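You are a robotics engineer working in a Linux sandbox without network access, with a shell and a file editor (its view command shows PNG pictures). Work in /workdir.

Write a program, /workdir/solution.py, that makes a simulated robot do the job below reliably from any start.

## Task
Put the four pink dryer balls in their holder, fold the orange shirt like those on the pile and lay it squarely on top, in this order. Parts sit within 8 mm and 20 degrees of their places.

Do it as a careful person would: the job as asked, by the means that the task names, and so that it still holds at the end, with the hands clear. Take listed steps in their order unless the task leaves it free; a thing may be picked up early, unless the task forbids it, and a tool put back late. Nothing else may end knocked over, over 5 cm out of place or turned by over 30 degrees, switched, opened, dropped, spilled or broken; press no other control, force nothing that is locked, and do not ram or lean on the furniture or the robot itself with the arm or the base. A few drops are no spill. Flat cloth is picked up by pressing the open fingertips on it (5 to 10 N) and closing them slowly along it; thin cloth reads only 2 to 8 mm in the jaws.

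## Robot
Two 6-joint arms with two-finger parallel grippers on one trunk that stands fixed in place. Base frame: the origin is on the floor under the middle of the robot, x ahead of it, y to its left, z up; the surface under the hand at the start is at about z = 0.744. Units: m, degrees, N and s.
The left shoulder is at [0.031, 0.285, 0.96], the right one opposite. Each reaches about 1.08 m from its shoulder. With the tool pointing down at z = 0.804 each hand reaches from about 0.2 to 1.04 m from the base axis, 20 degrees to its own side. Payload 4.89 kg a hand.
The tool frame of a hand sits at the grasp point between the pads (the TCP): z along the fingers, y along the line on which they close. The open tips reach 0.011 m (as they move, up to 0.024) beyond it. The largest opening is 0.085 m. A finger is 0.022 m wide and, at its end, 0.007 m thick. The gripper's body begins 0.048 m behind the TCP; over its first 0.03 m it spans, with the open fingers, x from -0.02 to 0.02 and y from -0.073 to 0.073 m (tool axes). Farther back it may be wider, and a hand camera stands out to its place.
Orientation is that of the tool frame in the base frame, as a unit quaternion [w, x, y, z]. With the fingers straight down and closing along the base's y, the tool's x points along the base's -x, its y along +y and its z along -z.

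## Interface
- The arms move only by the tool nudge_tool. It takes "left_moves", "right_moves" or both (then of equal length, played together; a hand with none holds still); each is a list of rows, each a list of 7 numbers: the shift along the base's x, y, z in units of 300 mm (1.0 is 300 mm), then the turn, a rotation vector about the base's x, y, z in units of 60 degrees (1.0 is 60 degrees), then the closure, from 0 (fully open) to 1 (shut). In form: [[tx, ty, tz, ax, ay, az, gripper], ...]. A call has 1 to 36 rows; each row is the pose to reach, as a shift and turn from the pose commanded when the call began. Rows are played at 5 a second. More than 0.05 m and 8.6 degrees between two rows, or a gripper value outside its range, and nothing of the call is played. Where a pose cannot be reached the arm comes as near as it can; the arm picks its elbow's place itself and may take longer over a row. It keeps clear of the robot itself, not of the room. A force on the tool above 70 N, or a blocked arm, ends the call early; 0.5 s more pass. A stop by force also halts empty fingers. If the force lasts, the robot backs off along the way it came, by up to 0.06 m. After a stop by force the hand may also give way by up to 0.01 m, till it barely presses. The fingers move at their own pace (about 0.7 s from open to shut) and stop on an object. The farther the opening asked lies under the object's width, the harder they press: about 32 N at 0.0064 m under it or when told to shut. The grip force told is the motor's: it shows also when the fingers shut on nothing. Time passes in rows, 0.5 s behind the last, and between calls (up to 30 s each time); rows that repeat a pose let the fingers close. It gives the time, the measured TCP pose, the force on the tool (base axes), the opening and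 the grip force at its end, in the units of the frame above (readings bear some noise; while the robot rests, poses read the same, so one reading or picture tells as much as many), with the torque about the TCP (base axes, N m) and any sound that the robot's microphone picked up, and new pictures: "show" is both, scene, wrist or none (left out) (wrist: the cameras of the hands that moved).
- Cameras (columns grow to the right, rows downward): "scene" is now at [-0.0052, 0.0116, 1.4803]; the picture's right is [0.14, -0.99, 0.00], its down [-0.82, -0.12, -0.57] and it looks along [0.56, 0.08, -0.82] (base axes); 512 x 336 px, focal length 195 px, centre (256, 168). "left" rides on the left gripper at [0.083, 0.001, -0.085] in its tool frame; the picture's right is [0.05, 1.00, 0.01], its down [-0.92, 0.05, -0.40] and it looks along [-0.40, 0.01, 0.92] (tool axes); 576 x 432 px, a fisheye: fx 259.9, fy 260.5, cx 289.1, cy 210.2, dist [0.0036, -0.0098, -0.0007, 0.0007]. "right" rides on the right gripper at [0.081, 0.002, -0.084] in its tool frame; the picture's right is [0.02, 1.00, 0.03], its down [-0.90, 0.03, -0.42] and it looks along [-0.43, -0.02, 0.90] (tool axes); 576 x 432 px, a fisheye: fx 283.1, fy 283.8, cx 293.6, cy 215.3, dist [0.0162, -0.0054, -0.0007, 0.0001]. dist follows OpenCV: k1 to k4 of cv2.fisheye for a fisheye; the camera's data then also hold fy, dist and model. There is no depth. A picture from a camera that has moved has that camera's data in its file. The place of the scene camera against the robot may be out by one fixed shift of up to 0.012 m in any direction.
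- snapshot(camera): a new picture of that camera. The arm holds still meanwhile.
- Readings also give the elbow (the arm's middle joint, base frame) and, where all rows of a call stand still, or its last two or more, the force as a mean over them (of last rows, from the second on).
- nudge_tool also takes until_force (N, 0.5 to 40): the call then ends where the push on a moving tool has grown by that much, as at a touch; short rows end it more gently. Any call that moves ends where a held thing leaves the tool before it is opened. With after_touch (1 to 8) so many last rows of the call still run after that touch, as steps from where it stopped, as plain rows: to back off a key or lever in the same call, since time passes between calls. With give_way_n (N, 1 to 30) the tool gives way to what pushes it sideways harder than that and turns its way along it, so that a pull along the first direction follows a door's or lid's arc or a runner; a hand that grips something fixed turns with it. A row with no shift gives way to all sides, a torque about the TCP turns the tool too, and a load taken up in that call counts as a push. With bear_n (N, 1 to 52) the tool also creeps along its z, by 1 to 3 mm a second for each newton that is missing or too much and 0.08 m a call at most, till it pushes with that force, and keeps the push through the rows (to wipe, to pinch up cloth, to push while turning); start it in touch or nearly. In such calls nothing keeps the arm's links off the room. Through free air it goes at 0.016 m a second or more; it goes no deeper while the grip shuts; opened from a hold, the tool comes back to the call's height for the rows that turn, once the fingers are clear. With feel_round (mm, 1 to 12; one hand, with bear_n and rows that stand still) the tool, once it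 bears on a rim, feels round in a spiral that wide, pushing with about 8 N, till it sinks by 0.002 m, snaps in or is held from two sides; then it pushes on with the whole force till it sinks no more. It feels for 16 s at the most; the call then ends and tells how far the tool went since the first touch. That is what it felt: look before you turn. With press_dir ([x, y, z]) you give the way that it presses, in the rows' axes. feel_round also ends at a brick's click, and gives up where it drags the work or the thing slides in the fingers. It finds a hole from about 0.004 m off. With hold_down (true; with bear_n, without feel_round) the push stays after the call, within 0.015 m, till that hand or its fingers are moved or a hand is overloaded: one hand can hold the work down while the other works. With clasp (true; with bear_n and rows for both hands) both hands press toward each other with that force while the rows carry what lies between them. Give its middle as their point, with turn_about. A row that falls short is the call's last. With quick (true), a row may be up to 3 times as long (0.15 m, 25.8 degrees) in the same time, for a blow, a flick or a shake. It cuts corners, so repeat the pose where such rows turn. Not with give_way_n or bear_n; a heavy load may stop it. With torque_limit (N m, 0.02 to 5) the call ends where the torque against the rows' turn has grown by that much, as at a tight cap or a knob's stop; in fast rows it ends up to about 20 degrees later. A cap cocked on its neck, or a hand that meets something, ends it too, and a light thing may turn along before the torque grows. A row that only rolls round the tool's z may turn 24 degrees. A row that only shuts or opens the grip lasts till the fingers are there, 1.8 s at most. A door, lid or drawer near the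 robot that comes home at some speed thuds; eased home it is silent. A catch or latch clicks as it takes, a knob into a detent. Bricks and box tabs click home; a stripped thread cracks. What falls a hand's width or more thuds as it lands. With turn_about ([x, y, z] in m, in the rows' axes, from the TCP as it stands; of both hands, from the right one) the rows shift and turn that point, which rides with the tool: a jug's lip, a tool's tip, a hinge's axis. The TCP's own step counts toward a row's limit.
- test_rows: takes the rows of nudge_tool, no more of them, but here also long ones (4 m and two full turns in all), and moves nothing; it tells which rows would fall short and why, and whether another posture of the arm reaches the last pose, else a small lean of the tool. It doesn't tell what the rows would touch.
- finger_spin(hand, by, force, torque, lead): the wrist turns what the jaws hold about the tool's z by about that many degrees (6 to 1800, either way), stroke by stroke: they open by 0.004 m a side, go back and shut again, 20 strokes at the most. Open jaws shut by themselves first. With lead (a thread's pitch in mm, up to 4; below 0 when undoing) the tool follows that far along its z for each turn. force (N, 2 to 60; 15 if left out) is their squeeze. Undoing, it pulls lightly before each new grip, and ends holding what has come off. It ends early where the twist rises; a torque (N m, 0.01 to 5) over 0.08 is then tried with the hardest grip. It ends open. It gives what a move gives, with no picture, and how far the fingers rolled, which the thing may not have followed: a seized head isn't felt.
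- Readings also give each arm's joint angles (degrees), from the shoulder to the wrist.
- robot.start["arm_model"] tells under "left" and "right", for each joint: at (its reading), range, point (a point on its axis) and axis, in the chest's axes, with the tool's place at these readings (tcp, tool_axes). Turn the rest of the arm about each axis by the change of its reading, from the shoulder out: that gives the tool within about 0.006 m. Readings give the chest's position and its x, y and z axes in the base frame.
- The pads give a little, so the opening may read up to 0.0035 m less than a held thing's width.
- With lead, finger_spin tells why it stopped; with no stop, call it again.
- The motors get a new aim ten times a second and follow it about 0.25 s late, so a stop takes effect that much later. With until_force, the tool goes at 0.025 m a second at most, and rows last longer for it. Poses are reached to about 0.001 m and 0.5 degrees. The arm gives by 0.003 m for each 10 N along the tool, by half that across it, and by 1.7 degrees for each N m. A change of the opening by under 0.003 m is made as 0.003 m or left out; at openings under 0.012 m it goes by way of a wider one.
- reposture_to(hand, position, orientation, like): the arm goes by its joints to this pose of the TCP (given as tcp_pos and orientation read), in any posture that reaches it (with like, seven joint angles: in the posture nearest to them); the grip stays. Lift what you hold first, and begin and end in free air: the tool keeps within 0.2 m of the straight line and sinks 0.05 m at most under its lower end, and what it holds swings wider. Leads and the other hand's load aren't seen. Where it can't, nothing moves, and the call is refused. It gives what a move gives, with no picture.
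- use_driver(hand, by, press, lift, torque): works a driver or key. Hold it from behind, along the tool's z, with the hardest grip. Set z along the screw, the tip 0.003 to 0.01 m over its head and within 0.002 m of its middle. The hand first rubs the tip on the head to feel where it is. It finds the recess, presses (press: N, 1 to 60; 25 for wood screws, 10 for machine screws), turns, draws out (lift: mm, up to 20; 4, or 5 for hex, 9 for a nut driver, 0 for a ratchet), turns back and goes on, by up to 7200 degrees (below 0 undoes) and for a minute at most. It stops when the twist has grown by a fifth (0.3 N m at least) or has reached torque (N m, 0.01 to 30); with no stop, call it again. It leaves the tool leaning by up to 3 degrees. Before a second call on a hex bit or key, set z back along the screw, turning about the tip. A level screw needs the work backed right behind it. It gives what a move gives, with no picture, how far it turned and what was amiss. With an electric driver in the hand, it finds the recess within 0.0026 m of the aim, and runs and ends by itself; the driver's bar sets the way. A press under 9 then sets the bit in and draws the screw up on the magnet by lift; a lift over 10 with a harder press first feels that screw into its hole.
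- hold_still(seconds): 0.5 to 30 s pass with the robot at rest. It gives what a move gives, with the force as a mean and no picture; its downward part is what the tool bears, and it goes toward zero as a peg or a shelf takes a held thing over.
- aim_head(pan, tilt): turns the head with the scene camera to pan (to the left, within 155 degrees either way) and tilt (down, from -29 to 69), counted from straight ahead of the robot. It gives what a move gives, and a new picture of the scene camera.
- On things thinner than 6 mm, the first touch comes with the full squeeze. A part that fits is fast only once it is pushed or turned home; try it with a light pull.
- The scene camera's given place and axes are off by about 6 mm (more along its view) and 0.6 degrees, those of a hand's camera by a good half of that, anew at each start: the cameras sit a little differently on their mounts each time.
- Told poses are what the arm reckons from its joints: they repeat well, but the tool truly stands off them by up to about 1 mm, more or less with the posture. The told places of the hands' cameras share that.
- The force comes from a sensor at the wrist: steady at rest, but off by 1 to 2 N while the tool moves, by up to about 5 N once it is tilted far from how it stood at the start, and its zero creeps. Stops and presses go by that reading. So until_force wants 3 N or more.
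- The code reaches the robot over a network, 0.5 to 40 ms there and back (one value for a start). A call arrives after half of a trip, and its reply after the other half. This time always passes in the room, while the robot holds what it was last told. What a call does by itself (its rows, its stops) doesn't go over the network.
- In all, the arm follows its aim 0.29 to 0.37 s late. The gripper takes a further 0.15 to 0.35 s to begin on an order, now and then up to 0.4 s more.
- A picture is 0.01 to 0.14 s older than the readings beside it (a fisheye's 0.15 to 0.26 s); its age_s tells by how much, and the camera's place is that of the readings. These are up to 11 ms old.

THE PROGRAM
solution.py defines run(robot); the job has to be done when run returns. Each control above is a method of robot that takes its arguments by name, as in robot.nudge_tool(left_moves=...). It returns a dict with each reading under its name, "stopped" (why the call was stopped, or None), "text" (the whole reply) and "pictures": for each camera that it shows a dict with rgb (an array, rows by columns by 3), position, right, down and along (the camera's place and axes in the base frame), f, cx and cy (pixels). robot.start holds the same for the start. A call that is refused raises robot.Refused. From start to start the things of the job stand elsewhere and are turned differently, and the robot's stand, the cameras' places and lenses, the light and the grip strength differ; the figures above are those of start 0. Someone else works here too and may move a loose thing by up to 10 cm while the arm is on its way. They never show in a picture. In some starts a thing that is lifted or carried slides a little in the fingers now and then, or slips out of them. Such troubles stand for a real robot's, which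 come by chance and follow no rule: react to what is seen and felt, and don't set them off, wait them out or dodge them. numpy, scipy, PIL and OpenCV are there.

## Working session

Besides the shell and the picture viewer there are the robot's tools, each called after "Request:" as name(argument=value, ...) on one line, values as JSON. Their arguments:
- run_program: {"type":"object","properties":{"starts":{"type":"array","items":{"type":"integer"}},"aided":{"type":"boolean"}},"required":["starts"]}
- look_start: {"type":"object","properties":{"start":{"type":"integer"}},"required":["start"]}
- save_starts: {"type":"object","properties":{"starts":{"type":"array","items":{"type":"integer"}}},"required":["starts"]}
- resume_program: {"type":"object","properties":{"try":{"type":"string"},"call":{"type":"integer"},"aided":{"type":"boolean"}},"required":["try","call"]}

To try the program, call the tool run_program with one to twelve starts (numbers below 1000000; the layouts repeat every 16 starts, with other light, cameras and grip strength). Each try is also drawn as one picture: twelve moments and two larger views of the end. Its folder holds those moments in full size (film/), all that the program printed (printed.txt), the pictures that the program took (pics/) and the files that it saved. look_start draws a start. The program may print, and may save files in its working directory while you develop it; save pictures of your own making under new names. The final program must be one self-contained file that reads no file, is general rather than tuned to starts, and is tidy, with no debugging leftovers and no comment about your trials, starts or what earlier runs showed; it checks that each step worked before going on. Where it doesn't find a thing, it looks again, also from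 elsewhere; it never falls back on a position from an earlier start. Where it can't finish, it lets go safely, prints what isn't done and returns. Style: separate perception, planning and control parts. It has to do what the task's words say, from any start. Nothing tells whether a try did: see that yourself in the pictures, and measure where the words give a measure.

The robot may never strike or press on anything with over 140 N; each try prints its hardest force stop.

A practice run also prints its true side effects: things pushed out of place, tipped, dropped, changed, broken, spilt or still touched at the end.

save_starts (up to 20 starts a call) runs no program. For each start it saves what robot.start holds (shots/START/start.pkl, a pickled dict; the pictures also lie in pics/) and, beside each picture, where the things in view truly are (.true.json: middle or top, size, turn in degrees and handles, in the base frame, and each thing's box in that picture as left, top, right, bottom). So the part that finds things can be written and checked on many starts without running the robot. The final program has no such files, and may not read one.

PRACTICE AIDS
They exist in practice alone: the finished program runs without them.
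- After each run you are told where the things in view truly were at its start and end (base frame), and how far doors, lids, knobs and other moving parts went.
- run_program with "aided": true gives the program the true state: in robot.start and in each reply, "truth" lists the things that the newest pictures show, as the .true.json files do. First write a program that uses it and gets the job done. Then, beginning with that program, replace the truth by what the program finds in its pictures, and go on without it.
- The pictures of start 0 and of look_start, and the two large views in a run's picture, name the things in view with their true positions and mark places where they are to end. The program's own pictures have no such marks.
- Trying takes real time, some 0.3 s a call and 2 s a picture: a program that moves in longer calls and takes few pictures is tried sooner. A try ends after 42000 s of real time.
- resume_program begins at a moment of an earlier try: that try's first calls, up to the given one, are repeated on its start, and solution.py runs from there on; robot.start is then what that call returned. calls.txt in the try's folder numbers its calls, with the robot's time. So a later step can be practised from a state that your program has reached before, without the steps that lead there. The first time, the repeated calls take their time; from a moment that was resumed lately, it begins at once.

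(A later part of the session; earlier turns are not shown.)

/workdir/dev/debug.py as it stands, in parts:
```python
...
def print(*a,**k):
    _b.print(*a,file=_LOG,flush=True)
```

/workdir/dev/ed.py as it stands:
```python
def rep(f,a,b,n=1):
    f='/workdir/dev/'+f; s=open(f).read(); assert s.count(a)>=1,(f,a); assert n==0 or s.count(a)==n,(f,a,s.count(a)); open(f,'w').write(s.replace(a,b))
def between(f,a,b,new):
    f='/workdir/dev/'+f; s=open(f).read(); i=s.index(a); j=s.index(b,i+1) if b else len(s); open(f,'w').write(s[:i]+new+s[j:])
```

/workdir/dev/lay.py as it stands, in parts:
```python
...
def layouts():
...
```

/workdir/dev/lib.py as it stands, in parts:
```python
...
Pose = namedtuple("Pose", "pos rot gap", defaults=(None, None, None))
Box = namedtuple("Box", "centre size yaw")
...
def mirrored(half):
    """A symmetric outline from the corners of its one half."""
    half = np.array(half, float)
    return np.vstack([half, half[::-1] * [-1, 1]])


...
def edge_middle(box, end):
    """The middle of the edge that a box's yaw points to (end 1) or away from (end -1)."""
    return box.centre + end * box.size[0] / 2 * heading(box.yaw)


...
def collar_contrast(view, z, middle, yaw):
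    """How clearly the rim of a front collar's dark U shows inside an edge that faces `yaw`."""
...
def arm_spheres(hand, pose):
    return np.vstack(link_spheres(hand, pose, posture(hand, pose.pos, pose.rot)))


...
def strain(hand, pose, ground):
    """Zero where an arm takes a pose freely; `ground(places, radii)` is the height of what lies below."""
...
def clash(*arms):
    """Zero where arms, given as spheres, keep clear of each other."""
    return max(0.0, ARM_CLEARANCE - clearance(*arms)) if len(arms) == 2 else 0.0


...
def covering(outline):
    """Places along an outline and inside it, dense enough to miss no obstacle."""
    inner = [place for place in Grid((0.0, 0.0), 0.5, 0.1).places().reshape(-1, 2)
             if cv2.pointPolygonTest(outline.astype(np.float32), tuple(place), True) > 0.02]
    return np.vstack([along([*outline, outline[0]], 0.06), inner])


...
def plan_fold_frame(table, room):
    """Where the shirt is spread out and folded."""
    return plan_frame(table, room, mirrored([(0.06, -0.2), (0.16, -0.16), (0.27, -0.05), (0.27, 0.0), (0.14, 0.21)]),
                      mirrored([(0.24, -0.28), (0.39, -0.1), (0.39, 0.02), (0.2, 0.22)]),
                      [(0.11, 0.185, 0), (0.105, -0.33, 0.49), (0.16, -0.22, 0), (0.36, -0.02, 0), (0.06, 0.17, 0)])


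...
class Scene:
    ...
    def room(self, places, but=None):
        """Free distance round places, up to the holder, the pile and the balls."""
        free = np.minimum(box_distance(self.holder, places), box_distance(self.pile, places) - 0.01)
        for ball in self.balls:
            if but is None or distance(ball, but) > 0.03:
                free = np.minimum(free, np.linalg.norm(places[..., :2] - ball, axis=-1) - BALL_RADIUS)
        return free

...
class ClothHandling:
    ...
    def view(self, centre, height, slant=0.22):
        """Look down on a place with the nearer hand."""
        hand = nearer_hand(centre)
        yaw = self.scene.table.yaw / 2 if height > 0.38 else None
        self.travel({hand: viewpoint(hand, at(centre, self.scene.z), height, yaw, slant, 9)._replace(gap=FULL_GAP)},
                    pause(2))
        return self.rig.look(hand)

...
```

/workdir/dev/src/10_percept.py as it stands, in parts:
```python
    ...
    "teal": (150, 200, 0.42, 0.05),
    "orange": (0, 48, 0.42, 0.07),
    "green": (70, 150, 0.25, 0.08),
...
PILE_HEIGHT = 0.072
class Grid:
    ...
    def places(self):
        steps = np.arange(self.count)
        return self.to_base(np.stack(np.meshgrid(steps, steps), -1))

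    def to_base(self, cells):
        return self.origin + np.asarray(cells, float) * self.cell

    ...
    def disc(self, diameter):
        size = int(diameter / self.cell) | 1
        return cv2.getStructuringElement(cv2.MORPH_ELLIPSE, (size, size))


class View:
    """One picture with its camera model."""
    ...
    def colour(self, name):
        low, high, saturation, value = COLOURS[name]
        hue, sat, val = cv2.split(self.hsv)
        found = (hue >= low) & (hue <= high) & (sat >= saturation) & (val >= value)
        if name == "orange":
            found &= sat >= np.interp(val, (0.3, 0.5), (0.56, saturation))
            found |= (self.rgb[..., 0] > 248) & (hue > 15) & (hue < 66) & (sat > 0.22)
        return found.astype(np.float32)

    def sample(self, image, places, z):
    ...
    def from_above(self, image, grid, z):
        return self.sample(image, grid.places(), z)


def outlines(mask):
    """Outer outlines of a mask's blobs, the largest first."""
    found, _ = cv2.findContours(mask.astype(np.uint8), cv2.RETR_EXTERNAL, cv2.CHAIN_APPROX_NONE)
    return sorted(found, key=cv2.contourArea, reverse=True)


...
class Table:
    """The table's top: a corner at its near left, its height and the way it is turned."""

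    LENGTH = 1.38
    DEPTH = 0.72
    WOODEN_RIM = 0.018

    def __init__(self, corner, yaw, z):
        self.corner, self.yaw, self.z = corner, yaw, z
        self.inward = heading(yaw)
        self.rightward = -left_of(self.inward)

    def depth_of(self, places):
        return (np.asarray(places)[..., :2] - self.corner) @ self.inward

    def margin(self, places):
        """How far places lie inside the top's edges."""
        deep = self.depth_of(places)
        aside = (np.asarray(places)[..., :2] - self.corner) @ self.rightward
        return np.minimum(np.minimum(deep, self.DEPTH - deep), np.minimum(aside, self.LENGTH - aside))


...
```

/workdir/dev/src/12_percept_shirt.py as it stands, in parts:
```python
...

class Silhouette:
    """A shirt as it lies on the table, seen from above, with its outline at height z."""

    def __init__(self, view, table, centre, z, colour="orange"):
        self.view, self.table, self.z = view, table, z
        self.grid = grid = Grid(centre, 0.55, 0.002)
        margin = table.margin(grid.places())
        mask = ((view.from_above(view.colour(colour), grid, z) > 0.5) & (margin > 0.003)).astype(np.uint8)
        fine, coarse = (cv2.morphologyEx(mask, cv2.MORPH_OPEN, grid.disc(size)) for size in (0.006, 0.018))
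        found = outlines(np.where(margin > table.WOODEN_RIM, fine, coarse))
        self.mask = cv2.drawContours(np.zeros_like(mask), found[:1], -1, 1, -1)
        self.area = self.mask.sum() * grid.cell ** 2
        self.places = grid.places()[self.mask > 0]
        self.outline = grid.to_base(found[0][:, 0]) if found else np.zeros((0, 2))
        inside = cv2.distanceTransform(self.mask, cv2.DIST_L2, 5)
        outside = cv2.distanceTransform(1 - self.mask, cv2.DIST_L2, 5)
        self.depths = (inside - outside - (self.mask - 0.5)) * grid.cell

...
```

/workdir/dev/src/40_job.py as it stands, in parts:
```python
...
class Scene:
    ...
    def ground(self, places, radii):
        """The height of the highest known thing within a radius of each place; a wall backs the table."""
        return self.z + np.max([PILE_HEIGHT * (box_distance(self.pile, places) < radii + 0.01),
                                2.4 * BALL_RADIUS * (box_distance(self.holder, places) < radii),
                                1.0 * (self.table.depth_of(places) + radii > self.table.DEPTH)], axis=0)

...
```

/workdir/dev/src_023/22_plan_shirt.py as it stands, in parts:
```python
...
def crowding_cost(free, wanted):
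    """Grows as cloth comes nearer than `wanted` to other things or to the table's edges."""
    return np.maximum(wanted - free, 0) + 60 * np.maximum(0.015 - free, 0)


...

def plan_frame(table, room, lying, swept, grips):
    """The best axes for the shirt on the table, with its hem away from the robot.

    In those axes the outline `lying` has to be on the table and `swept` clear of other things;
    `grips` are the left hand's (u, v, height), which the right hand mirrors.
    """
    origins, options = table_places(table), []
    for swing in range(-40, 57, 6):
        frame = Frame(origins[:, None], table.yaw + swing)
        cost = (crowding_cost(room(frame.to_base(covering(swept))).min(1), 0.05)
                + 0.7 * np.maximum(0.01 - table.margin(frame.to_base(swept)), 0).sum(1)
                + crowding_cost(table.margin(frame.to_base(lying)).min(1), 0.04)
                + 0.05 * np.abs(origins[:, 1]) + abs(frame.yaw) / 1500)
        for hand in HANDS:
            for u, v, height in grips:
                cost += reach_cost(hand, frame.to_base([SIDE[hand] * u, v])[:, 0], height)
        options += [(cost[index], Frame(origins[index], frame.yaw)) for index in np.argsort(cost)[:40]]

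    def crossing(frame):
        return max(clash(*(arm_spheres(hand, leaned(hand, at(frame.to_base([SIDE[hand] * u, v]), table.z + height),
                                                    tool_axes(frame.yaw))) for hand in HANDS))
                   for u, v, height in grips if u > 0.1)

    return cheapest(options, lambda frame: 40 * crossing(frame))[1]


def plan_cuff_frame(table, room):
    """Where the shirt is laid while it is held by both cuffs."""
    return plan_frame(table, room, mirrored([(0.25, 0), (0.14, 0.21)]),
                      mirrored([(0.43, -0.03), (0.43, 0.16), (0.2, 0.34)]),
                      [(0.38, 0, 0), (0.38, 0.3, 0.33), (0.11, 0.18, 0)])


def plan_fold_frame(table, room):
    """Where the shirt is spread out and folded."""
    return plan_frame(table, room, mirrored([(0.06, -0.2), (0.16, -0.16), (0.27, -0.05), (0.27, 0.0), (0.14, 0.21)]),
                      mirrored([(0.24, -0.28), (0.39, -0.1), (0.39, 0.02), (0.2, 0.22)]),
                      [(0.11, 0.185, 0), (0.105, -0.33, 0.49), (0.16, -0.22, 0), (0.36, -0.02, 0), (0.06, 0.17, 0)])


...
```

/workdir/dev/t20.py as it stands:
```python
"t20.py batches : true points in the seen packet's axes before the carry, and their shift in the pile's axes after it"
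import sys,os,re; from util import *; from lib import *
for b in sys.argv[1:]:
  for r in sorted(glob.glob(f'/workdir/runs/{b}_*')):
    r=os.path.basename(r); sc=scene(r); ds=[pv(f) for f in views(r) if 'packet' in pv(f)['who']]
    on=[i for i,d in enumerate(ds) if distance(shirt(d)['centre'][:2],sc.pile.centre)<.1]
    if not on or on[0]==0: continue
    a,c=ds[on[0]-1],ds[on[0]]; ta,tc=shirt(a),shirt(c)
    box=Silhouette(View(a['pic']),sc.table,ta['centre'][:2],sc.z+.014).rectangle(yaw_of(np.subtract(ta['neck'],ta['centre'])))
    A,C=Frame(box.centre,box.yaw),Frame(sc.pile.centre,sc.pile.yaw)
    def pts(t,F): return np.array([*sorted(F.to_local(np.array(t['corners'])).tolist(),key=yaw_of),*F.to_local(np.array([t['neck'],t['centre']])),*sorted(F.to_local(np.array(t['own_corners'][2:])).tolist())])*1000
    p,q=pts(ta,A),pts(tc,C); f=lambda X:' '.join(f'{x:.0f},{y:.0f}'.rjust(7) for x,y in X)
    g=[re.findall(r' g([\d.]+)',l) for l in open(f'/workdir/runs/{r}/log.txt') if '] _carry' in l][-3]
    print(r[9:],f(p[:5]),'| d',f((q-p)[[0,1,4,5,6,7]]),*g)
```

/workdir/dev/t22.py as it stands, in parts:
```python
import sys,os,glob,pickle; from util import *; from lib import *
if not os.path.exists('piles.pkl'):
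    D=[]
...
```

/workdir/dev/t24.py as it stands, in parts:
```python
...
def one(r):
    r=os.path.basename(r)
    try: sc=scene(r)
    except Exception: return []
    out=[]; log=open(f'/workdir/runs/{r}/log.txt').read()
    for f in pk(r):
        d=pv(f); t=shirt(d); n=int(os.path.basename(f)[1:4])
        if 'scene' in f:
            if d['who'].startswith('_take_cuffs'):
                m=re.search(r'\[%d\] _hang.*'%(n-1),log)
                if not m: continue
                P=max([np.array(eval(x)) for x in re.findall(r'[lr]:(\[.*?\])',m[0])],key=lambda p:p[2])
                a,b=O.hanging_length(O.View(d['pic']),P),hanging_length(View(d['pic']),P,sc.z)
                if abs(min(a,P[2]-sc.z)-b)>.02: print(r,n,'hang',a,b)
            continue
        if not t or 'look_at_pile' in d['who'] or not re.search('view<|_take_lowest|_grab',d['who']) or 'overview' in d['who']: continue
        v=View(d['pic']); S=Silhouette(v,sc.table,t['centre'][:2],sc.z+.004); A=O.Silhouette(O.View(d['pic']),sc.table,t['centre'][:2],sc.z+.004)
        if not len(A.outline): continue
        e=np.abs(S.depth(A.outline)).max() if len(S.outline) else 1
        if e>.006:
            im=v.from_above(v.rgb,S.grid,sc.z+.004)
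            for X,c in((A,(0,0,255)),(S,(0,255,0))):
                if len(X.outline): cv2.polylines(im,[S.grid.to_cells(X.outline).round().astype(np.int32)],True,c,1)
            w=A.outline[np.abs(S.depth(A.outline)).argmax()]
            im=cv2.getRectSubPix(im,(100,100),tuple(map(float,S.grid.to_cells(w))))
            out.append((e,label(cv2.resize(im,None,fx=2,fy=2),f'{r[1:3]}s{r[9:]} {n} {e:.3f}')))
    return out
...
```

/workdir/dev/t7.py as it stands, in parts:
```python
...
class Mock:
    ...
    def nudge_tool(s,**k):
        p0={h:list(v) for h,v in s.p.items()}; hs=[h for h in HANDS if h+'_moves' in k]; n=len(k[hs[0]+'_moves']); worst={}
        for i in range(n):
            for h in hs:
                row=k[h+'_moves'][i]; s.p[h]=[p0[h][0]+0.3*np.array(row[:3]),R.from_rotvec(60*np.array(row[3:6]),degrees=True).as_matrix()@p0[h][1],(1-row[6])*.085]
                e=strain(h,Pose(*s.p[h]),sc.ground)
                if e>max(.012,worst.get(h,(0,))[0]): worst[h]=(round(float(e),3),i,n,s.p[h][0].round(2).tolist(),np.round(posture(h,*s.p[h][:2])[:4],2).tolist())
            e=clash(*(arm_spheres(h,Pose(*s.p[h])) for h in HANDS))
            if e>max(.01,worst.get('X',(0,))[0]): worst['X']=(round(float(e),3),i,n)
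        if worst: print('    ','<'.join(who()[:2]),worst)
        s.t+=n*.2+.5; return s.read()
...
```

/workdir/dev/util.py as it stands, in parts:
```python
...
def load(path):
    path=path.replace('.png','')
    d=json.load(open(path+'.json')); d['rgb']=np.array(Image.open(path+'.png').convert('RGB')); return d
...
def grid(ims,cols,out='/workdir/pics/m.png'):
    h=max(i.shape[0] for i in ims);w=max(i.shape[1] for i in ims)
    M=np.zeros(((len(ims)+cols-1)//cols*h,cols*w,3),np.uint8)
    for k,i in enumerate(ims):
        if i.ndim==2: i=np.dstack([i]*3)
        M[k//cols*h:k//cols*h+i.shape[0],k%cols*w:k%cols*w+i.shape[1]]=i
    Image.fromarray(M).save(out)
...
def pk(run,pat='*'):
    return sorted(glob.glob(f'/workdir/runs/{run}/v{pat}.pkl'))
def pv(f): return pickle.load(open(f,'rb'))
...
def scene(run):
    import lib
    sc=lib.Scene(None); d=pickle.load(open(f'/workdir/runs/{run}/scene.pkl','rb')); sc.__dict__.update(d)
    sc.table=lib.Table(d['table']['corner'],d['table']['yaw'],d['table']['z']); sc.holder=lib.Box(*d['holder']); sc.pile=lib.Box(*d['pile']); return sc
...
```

View /workdir/pics/m.png

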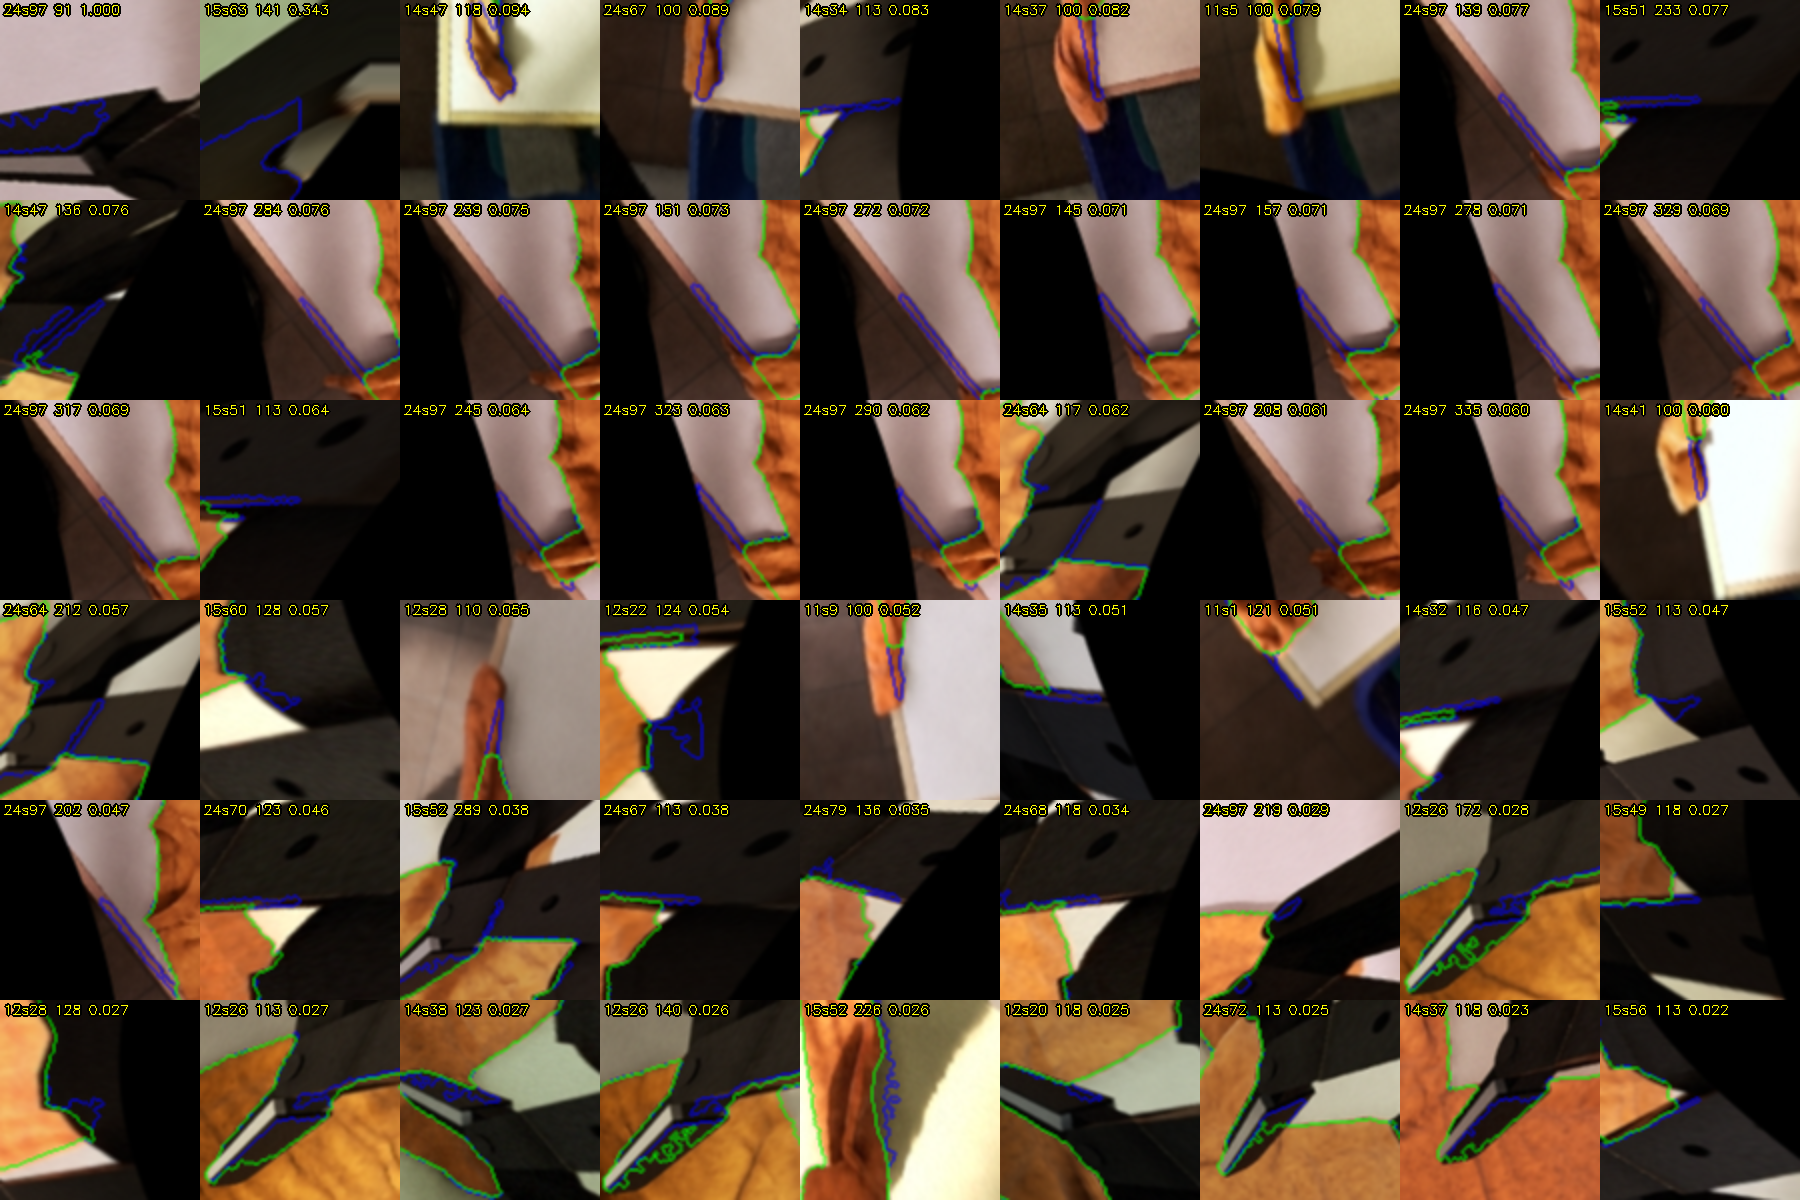

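```bash
cd /workdir/dev; cat > e1.py <<'E'
from ed import *
rep('src/12_percept_shirt.py','''        fine, coarse = (cv2.morphologyEx(mask, cv2.MORPH_OPEN, grid.disc(size)) for size in (0.006, 0.018))
        found = outlines(np.where(margin > table.WOODEN_RIM, fine, coarse))
''','''        mask = cv2.morphologyEx(mask, cv2.MORPH_OPEN, grid.disc(0.006))
        found = outlines(mask & cv2.dilate(mask * (margin > table.WOODEN_RIM), grid.disc(0.026)))
''')
rep('src/10_percept.py','WOODEN_RIM = 0.018','WOODEN_RIM = 0.016')
E
python3 e1.py; python3 build.py; sed -i 's/if e>.006:/if e>.006 and v.pos[2]-sc.z>.23:/; s/L\[:54\]/L[:27]/' t24.py; python3 t24.py
```

```text
024_start97 88 hang 0.896 0.4
43
```

View /workdir/pics/m.png

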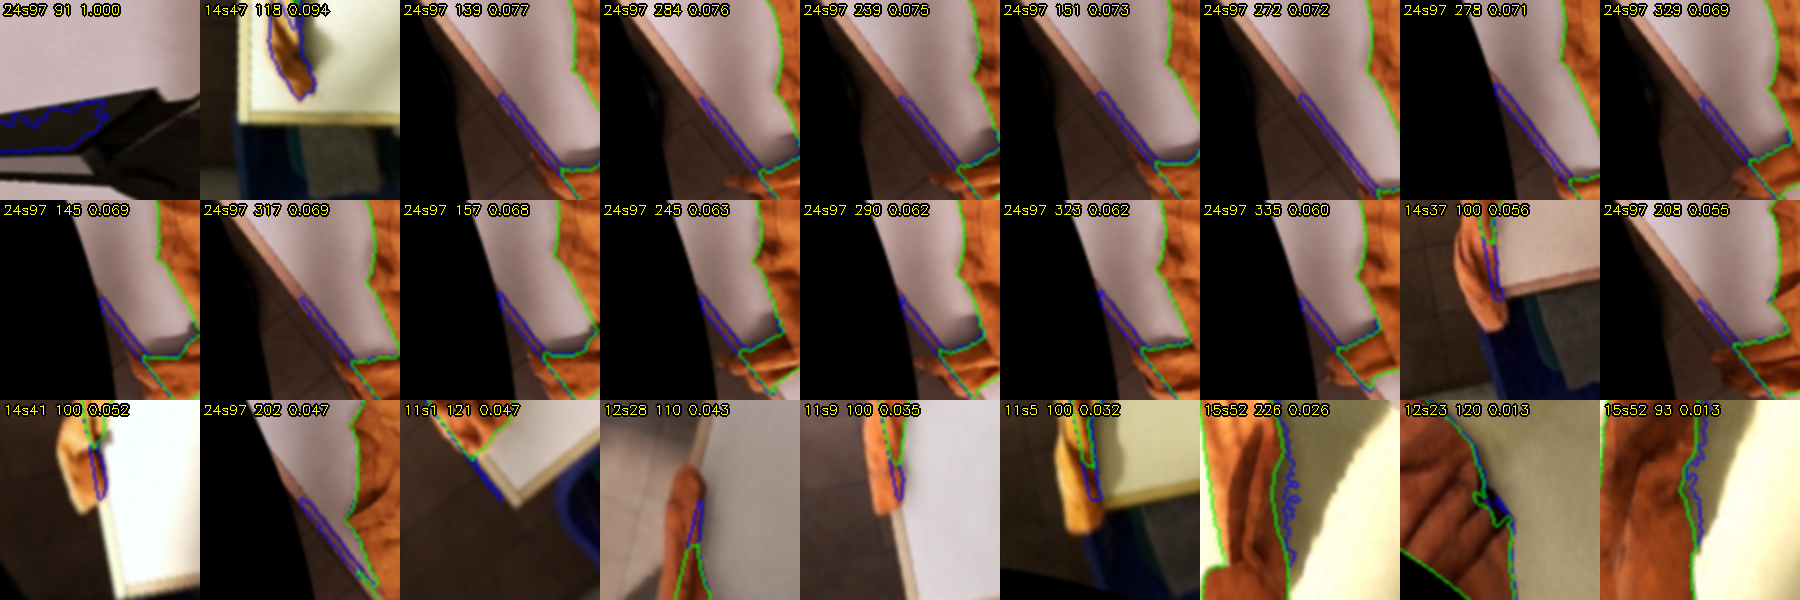

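```bash
cd /workdir/dev; python3 - <<'E'
import pickle; from lib import *
D=pickle.load(open('piles.pkl','rb'))
s=np.array([[collar_contrast(View(p),z+PILE_HEIGHT,edge_middle(Box(*b),1),b[2]) for b in bs] for r,p,z,bs in D]); print(s[:,0].min(),s[:,1:].max())
E
python3 - <<'E'
from ed import *
rep('t7.py',"""            e=clash(""","""            for h in hs:
                S=arm_spheres(h,Pose(*s.p[h])); e=(sc.table.depth_of(S)+S[:,3]-.72).max()
                if e>worst.get('W',(-.025,))[0]: worst['W']=(round(float(e),3),i,n)
            e=clash(""")
E
time python3 t7.py 2>&1 | cut -c1-230
```

```text
0.26247984 0.09892303
0
     _fold_in_half<run {'W': (-0.023, 29, 32)}
     _fold_in_half<run {'W': (-0.021, 3, 4)}
     view<packet {'W': (-0.021, 0, 16)}
     scoop<_carry {'left': (0.869, 12, 13, [0.86, 0.11, 0.79], [0.74, 99.92, -48.08, 26.31]), 'W': (-0.024, 12, 13)}
     scoop<_carry {'left': (0.869, 0, 2, [0.86, 0.11, 0.79], [0.74, 99.92, -48.08, 26.31]), 'W': (-0.024, 0, 2)}
1
2
3
     _fold_in_half<run {'W': (-0.022, 29, 30)}
     _fold_in_half<run {'W': (-0.007, 3, 4), 'left': (0.855, 1, 4, [0.87, 0.3, 0.78], [0.8, 65.62, -36.32, -124.39])}
     view<packet {'left': (0.759, 0, 14, [0.87, 0.32, 0.88], [0.81, 54.29, -35.51, -122.94]), 'W': (-0.016, 0, 14)}
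4
5
6
     _fold_in_half<run {'W': (-0.02, 28, 32)}
     _fold_in_half<run {'W': (-0.024, 1, 4)}
     view<packet {'W': (-0.024, 0, 16)}
7
     _fold_in_half<run {'W': (-0.017, 31, 32)}
     _fold_in_half<run {'W': (-0.003, 3, 4), 'left': (0.914, 1, 4, [0.89, 0.21, 0.8], [0.77, 85.91, -46.41, -137.31])}
     view<packet {'left': (0.818, 0, 15, [0.89, 0.23, 0.89], [0.79, 73.26, -45.78, -135.2]), 'W': (-0.003, 0, 15)}
8
9
10
11
12
13
14
15
     _lay_by_hem<run {'X': (0.01, 1, 21)}
     _lay_by_hem<run {'X': (0.01, 1, 21)}
     scoop<_carry {'right': (0.019, 11, 12, [0.83, 0.29, 0.78], [0.8, 154.13, 10.21, 44.04])}
     scoop<_carry {'right': (0.021, 1, 2, [0.83, 0.29, 0.78], [0.8, 153.75, 10.2, 44.04])}
     scoop<_carry {'right': (0.023, 1, 2, [0.83, 0.3, 0.77], [0.8, 152.4, 10.14, 44.1])}
     scoop<_carry {'right': (0.027, 1, 2, [0.83, 0.3, 0.77], [0.81, 151.2, 10.08, 44.16])}
     scoop<_carry {'right': (0.027, 0, 1, [0.83, 0.3, 0.77], [0.81, 151.2, 10.08, 44.16])}
     _carry<run {'right': (0.021, 0, 17, [0.83, 0.3, 0.78], [0.8, 154.15, 11.83, 44.74])}
real	1m46.869s
user	1m45.405s
sys	0m1.831s
```

```bash
cd /workdir/dev; cat > /tmp/a.py <<'E'
import sys; sys.path.insert(0,'/workdir/dev')
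from util import *; from lib import *; from lay import layouts
ims=[]
for s,sc in layouts().items():
    F=plan_fold_frame(sc.table,sc.room); T=sc.table
    print(s,F.origin.round(3),round(F.yaw),'rel',round(F.yaw-T.yaw),'wall',(.72-T.depth_of(F.to_base(mirrored([(.27,.17)])))).min().round(3),'cuffs',T.margin(F.to_base(mirrored([(.39,-.04),(.13,-.25)]))).round(2),'room',sc.room(F.to_base(covering(mirrored([(0.24, -0.28), (0.39, -0.1), (0.39, 0.02), (0.2, 0.22)])))).min().round(3))
E
python3 /tmp/a.py; python3 - <<'E'
from util import *; from lib import *
r='014_start47'; sc=scene(r); v=View(pv(pk(r,'118*')[0])['pic']); grid([v.rgb,(v.colour('orange')*255).astype(np.uint8)],2)
E
```

```text
0 [0.657 0.137] -36 rel -40 wall 0.016 cuffs [0.1  0.23 0.12 0.12] room 0.062
1 [ 0.753 -0.224] 1 rel 38 wall 0.18 cuffs [-0.03 -0.04  0.12  0.27] room 0.032
2 [0.702 0.165] -26 rel -34 wall 0.128 cuffs [0.14 0.17 0.02 0.05] room 0.106
3 [0.66  0.274] -31 rel -40 wall 0.076 cuffs [0.16 0.23 0.06 0.06] room 0.054
4 [0.755 0.152] -21 rel -22 wall 0.221 cuffs [ 0.13  0.06 -0.04  0.06] room 0.049
5 [0.791 0.133] -15 rel -4 wall 0.312 cuffs [ 0.02 -0.02 -0.04  0.15] room 0.026
6 [0.655 0.183] -36 rel -34 wall 0.028 cuffs [0.14 0.26 0.12 0.15] room 0.049
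7 [0.685 0.187] -32 rel -40 wall 0.036 cuffs [0.12 0.27 0.1  0.1 ] room 0.066
8 [0.672 0.005] -5 rel 2 wall 0.261 cuffs [0.08 0.03 0.03 0.25] room 0.051
9 [0.772 0.078] -26 rel -16 wall 0.242 cuffs [ 0.16  0.04 -0.04  0.09] room 0.046
10 [0.691 0.127] -26 rel -28 wall 0.163 cuffs [ 0.17  0.12 -0.    0.06] room 0.047
11 [0.741 0.094] -28 rel -22 wall 0.221 cuffs [ 0.17  0.06 -0.04  0.06] room 0.049
12 [0.724 0.203] -20 rel -34 wall 0.188 cuffs [ 0.22  0.11 -0.04 -0.01] room 0.076
13 [0.686 0.028] -4 rel 8 wall 0.254 cuffs [ 0.11 -0.01  0.03  0.27] room 0.027
14 [0.731 0.176] -24 rel -22 wall 0.221 cuffs [ 0.19  0.06 -0.04  0.06] room 0.043
15 [0.686 0.394] -22 rel -22 wall 0.241 cuffs [ 0.15  0.04 -0.06  0.04] room 0.017
```

View /workdir/pics/m.png

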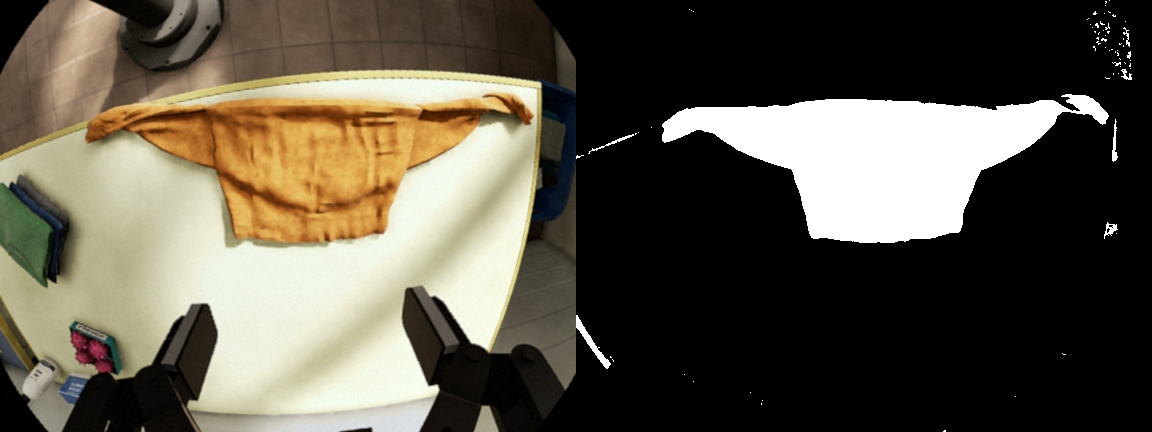

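```bash
cd /workdir/dev; cat > e1.py <<'E'
from ed import *
rep('src/10_percept.py','"orange": (0, 48, 0.42, 0.07)','"orange": (0, 48, 0.34, 0.07)')
rep('src/10_percept.py','np.interp(val, (0.3, 0.5), (0.56, saturation))','np.interp(val, (0.3, 0.5, 0.8, 0.92), (0.56, 0.44, 0.42, saturation))')
rep('src/22_plan_shirt.py','''def plan_frame(table, room, lying, swept, grips):
    """The best axes for the shirt on the table, with its hem away from the robot.

    In those axes the outline `lying` has to be on the table and `swept` clear of other things;
    `grips` are the left hand's (u, v, height), which the right hand mirrors.
    """''','''def plan_frame(table, room, lying, swept, wrists, grips):
    """The best axes for the shirt on the table, with its hem away from the robot.

    In those axes the outline `lying` has to be on the table, `swept` clear of other things and
    `wrists` clear of the wall; `grips` are the left hand's (u, v, height), which the right hand mirrors.
    """''')
rep('src/22_plan_shirt.py','''                + 0.05 * np.abs(origins[:, 1]) + abs(frame.yaw) / 1500)''','''                + 3 * crowding_cost(table.DEPTH - table.depth_of(frame.to_base(wrists)).max(1), 0.1)
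                + 0.05 * np.abs(origins[:, 1]) + abs(frame.yaw) / 1500)''')
rep('src/22_plan_shirt.py','''(0.43, 0.16), (0.2, 0.34)]),
''','''(0.43, 0.16), (0.2, 0.34)]), mirrored([(0.38, 0.3)]),
''')
rep('src/22_plan_shirt.py','''(0.39, 0.02), (0.2, 0.22)]),
''','''(0.39, 0.02), (0.2, 0.22)]), mirrored([(0.27, 0.17)]),
''')
E
cat >> /tmp/a.py <<'E'
    F=plan_cuff_frame(sc.table,sc.room); print('        cuff',F.origin.round(3),round(F.yaw),(.72-T.depth_of(F.to_base(mirrored([(.38,.3)])))).min().round(3))
E
python3 /tmp/a.py > /tmp/o1; python3 e1.py; python3 build.py; python3 /tmp/a.py >/tmp/o2; diff /tmp/o1 /tmp/o2;  sed -i 's/e=np.abs(S.depth(A.outline)).max() if len(S.outline) else 1/e=max(np.abs(S.depth(A.outline)).max(),np.abs(A.depth(S.outline)).max()) if len(S.outline) else 1/; s/if e>.006 and/if e>.006 and "97" not in r and/; s/w=A.outline\[np.abs(S.depth(A.outline)).argmax()\]/B=np.vstack([A.outline,S.outline]); w=B[np.abs(S.depth(B)-A.depth(B)).argmax()]/' t24.py; python3 t24.py
```

```text
1c1
< 0 [0.657 0.137] -36 rel -40 wall 0.016 cuffs [0.1  0.23 0.12 0.12] room 0.062
---
> 0 [0.631 0.236] -36 rel -40 wall 0.036 cuffs [0.07 0.13 0.1  0.1 ] room 0.164
13c13
< 6 [0.655 0.183] -36 rel -34 wall 0.028 cuffs [0.14 0.26 0.12 0.15] room 0.049
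---
> 6 [0.615 0.184] -42 rel -40 wall 0.056 cuffs [0.14 0.25 0.08 0.08] room 0.059
15c15
< 7 [0.685 0.187] -32 rel -40 wall 0.036 cuffs [0.12 0.27 0.1  0.1 ] room 0.066
---
> 7 [0.666 0.184] -32 rel -40 wall 0.056 cuffs [0.14 0.25 0.08 0.08] room 0.064
024_start97 88 hang 0.896 0.4
62
```

View /workdir/pics/m.png

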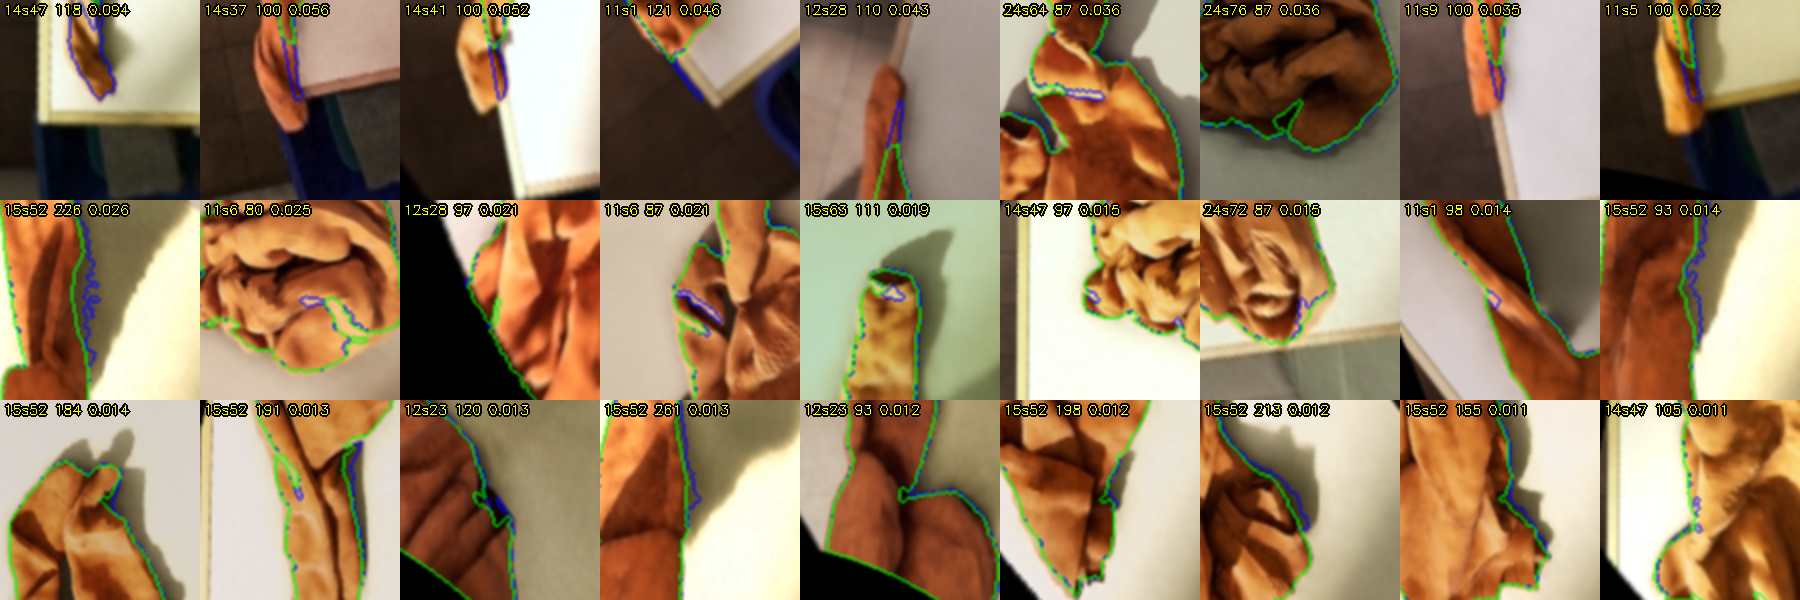

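```bash
cd /workdir/dev; cat > e1.py <<'E'
from ed import *
rep('src/12_percept_shirt.py','''grid.disc(0.006))
        found''','''grid.disc(0.006))
        mask = cv2.morphologyEx(mask, cv2.MORPH_CLOSE, grid.disc(0.01))
        found''')
rep('src/40_job.py','+ radii > self.table.DEPTH)','+ radii > self.table.DEPTH - 0.02)')
rep('t7.py','e=strain(h,Pose(*s.p[h]),sc.ground)','e=strain(h,Pose(*s.p[h]),lambda p,r:(sc.ground(p,r)-sc.z)*(sc.ground(p,r)<1.2)+sc.z)')
E
python3 e1.py; python3 build.py; python3 t24.py; python3 -c "
import pickle; print([round(x[0],3) for x in pickle.load(open('/tmp/L.pkl','rb'))][:12])"; python3 t7.py | cut -c1-230; python3 t20.py 024
```

```text
024_start97 88 hang 0.896 0.4
99
[np.float64(0.452), np.float64(0.354), np.float64(0.065), np.float64(0.061), np.float64(0.056), np.float64(0.053), np.float64(0.052), np.float64(0.048), np.float64(0.046), np.float64(0.043), np.float64(0.043), np.float64(0.042)]
0
1
2
3
4
5
6
7
8
9
10
11
12
13
14
15
     scoop<_carry {'right': (0.019, 11, 12, [0.83, 0.29, 0.78], [0.8, 154.03, 10.17, 44.08])}
     scoop<_carry {'right': (0.021, 1, 2, [0.83, 0.29, 0.78], [0.8, 153.64, 10.16, 44.09])}
     scoop<_carry {'right': (0.024, 1, 2, [0.83, 0.3, 0.77], [0.8, 152.28, 10.1, 44.15])}
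     scoop<_carry {'right': (0.027, 1, 2, [0.83, 0.3, 0.77], [0.81, 151.21, 10.04, 44.21])}
     scoop<_carry {'right': (0.027, 0, 1, [0.83, 0.3, 0.77], [0.81, 151.21, 10.04, 44.21])}
     _carry<run {'right': (0.021, 0, 17, [0.83, 0.3, 0.78], [0.8, 154.14, 11.79, 44.78])}
64 -77,-89  73,-83   73,78  -76,76    9,77 | d   -1,-1    2,-1   -0,-0   -0,-3    5,-1   -0,-2 6.5 5.3
67 -78,-77  90,-77   90,92  -70,97    7,79 | d    -4,1    -0,7   -2,-0    -3,2   -6,-1    -4,1 6.5 5.1
68 -87,-79  86,-82   90,89  -79,88   17,72 | d   -8,-5   -7,17   -25,2   -14,6  -19,-2   -22,5 5.3 6.3
70 -78,-80  83,-84   75,84  -80,87   -5,81 | d     4,8    6,18    -1,4     1,8   -3,-3     6,4 6.3 7.3
71 -74,-77  74,-86   85,78  -81,80   -3,80 | d   -12,7  -11,-2    4,-1   -6,-0   -5,-6   -9,-1 8.0 7.3
72 -79,-89  83,-82   90,90  -89,91   -4,67 | d    -1,5     1,3    -1,9     1,4    -1,9     3,6 6.7 6.1
76 -68,-77  80,-76   86,89  -73,88  -15,79 | d    8,-3     9,8    3,-1     5,2   -3,-3    2,-0 7.3 6.5
77 -78,-81  70,-86   80,90  -87,90   -3,72 | d    2,-0     6,8    5,-3     3,1    2,-3    0,-1 6.4 7.3
79 -76,-71  75,-79   74,81  -80,90   -9,82 | d    6,-0    7,-1   11,-4    5,-1    6,-7    9,-2 4.4 6.8
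81 -59,-84  79,-64   89,74  -76,89    2,64 | d    -7,2 -15,-17   1,-14   -2,-2   -2,-2     2,2 6.5
```

View /workdir/pics/m.png

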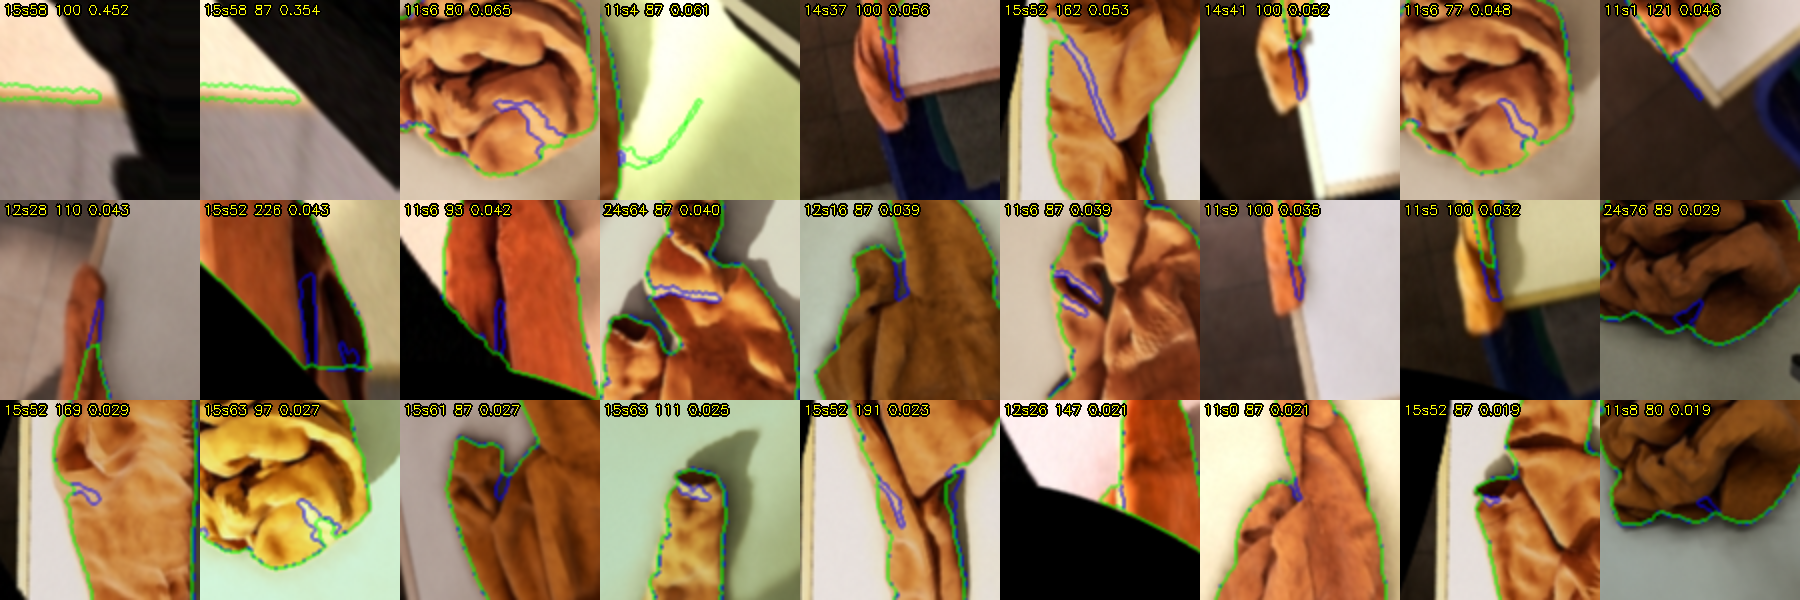

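```bash
cd /workdir/dev; cat > e1.py <<'E'
from ed import *
between('src/12_percept_shirt.py','        margin = table.margin(grid.places())','        self.mask =','''        found = outlines(cloth_mask(view.from_above(view.colour(colour), grid, z), grid, table))
''')
rep('src/12_percept_shirt.py','class Silhouette:','''def cloth_mask(coloured, grid, table):
    """The cloth on the table, without the gaps of highlights and without thin lines like the wooden rim."""
    margin = table.margin(grid.places())
    mask = ((coloured > 0.5) & (margin > 0.003)).astype(np.uint8)
    mask = cv2.morphologyEx(mask, cv2.MORPH_OPEN, grid.disc(0.006))
    mask = cv2.morphologyEx(mask, cv2.MORPH_CLOSE, grid.disc(0.01))
    core = cv2.morphologyEx(mask * (margin > 0.008), cv2.MORPH_OPEN, grid.disc(0.016))
    return mask & cv2.dilate(core, grid.disc(0.026))


class Silhouette:''')
rep('src/10_percept.py','    WOODEN_RIM = 0.016\n','')
rep('src/10_percept.py','''            found |= (self.rgb[..., 0] > 248) & (hue > 15) & (hue < 66) & (sat > 0.22)
''','''            found |= (self.rgb[..., 0] > 248) & (hue > 15) & (hue < 66) & (sat > 0.22)
            found &= cv2.dilate((found & (sat > 0.46)).astype(np.uint8), np.ones((21, 21))) > 0
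''')
E
python3 e1.py; python3 build.py; sed -i 's/e=max(np.abs(S.depth(A.outline)).max(),np.abs(A.depth(S.outline)).max())/e=max((-S.depth(A.outline)).max(),(-A.depth(S.outline)).max())/; s/w=B\[np.abs(S.depth(B)-A.depth(B)).argmax()\]/w=B[np.minimum(S.depth(B),A.depth(B)).argmin()]/; s/"97" not in r and/("97" not in r or n<152) and/' t24.py; python3 t24.py
```

```text
multiprocessing.pool.RemoteTraceback: 
"""
Traceback (most recent call last):
  File "/workdir/dev/t24.py", line 20, in one
    v=View(d['pic']); S=Silhouette(v,sc.table,t['centre'][:2],sc.z+.004); A=O.Silhouette(O.View(d['pic']),sc.table,t['centre'][:2],sc.z+.004)
                        ~~~~~~~~~~^^^^^^^^^^^^^^^^^^^^^^^^^^^^^^^^^^^^^^
  File "/workdir/dev/lib.py", line 411, in __init__
    self.mask = cv2.drawContours(np.zeros_like(mask), found[:1], -1, 1, -1)
                                               ^^^^
NameError: name 'mask' is not defined
"""

The above exception was the direct cause of the following exception:

Traceback (most recent call last):
  File "/workdir/dev/t24.py", line 31, in <module>
    with Pool(2) as p: L=sum(p.map(one,sorted(glob.glob('/workdir/runs/01[0-5]_start*')+glob.glob('/workdir/runs/024_*'))),[])
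                             ~~~~~^^^^^^^^^^^^^^^^^^^^^^^^^^^^^^^^^^^^^^^^^^^^^^^^^^^^^^^^^^^^^^^^^^^^^^^^^^^^^^^^^^^^^^^^
NameError: name 'mask' is not defined
```

View /workdir/pics/m.png

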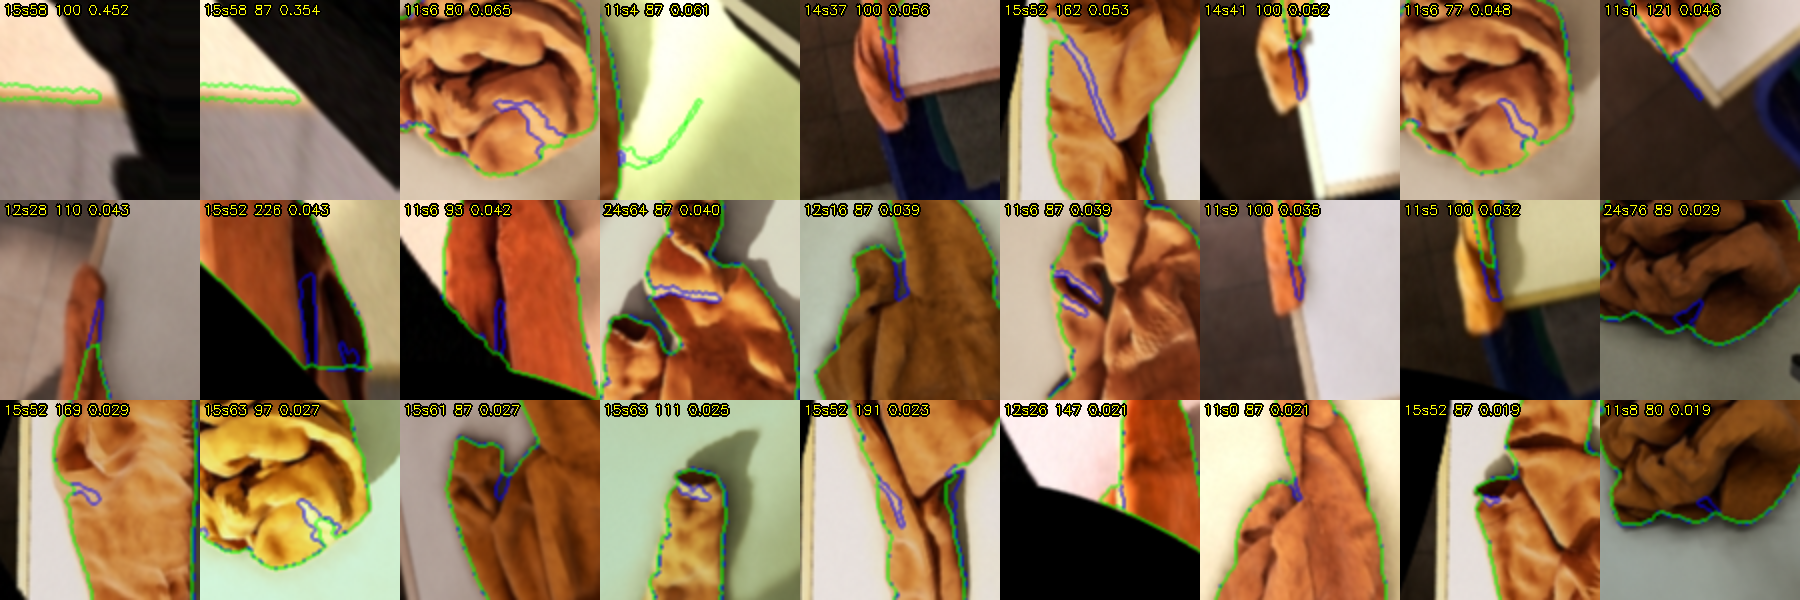

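```bash
cd /workdir/dev; cat > e1.py <<'E'
from ed import *
rep('src/12_percept_shirt.py','''        found = outlines(cloth_mask(view.from_above(view.colour(colour), grid, z), grid, table))
''','''        mask = cloth_mask(view.from_above(view.colour(colour), grid, z), grid, table)
        found = outlines(mask)
''')
E
python3 e1.py; python3 build.py; python3 t24.py
```

```text
024_start97 88 hang 0.896 0.4
52
```

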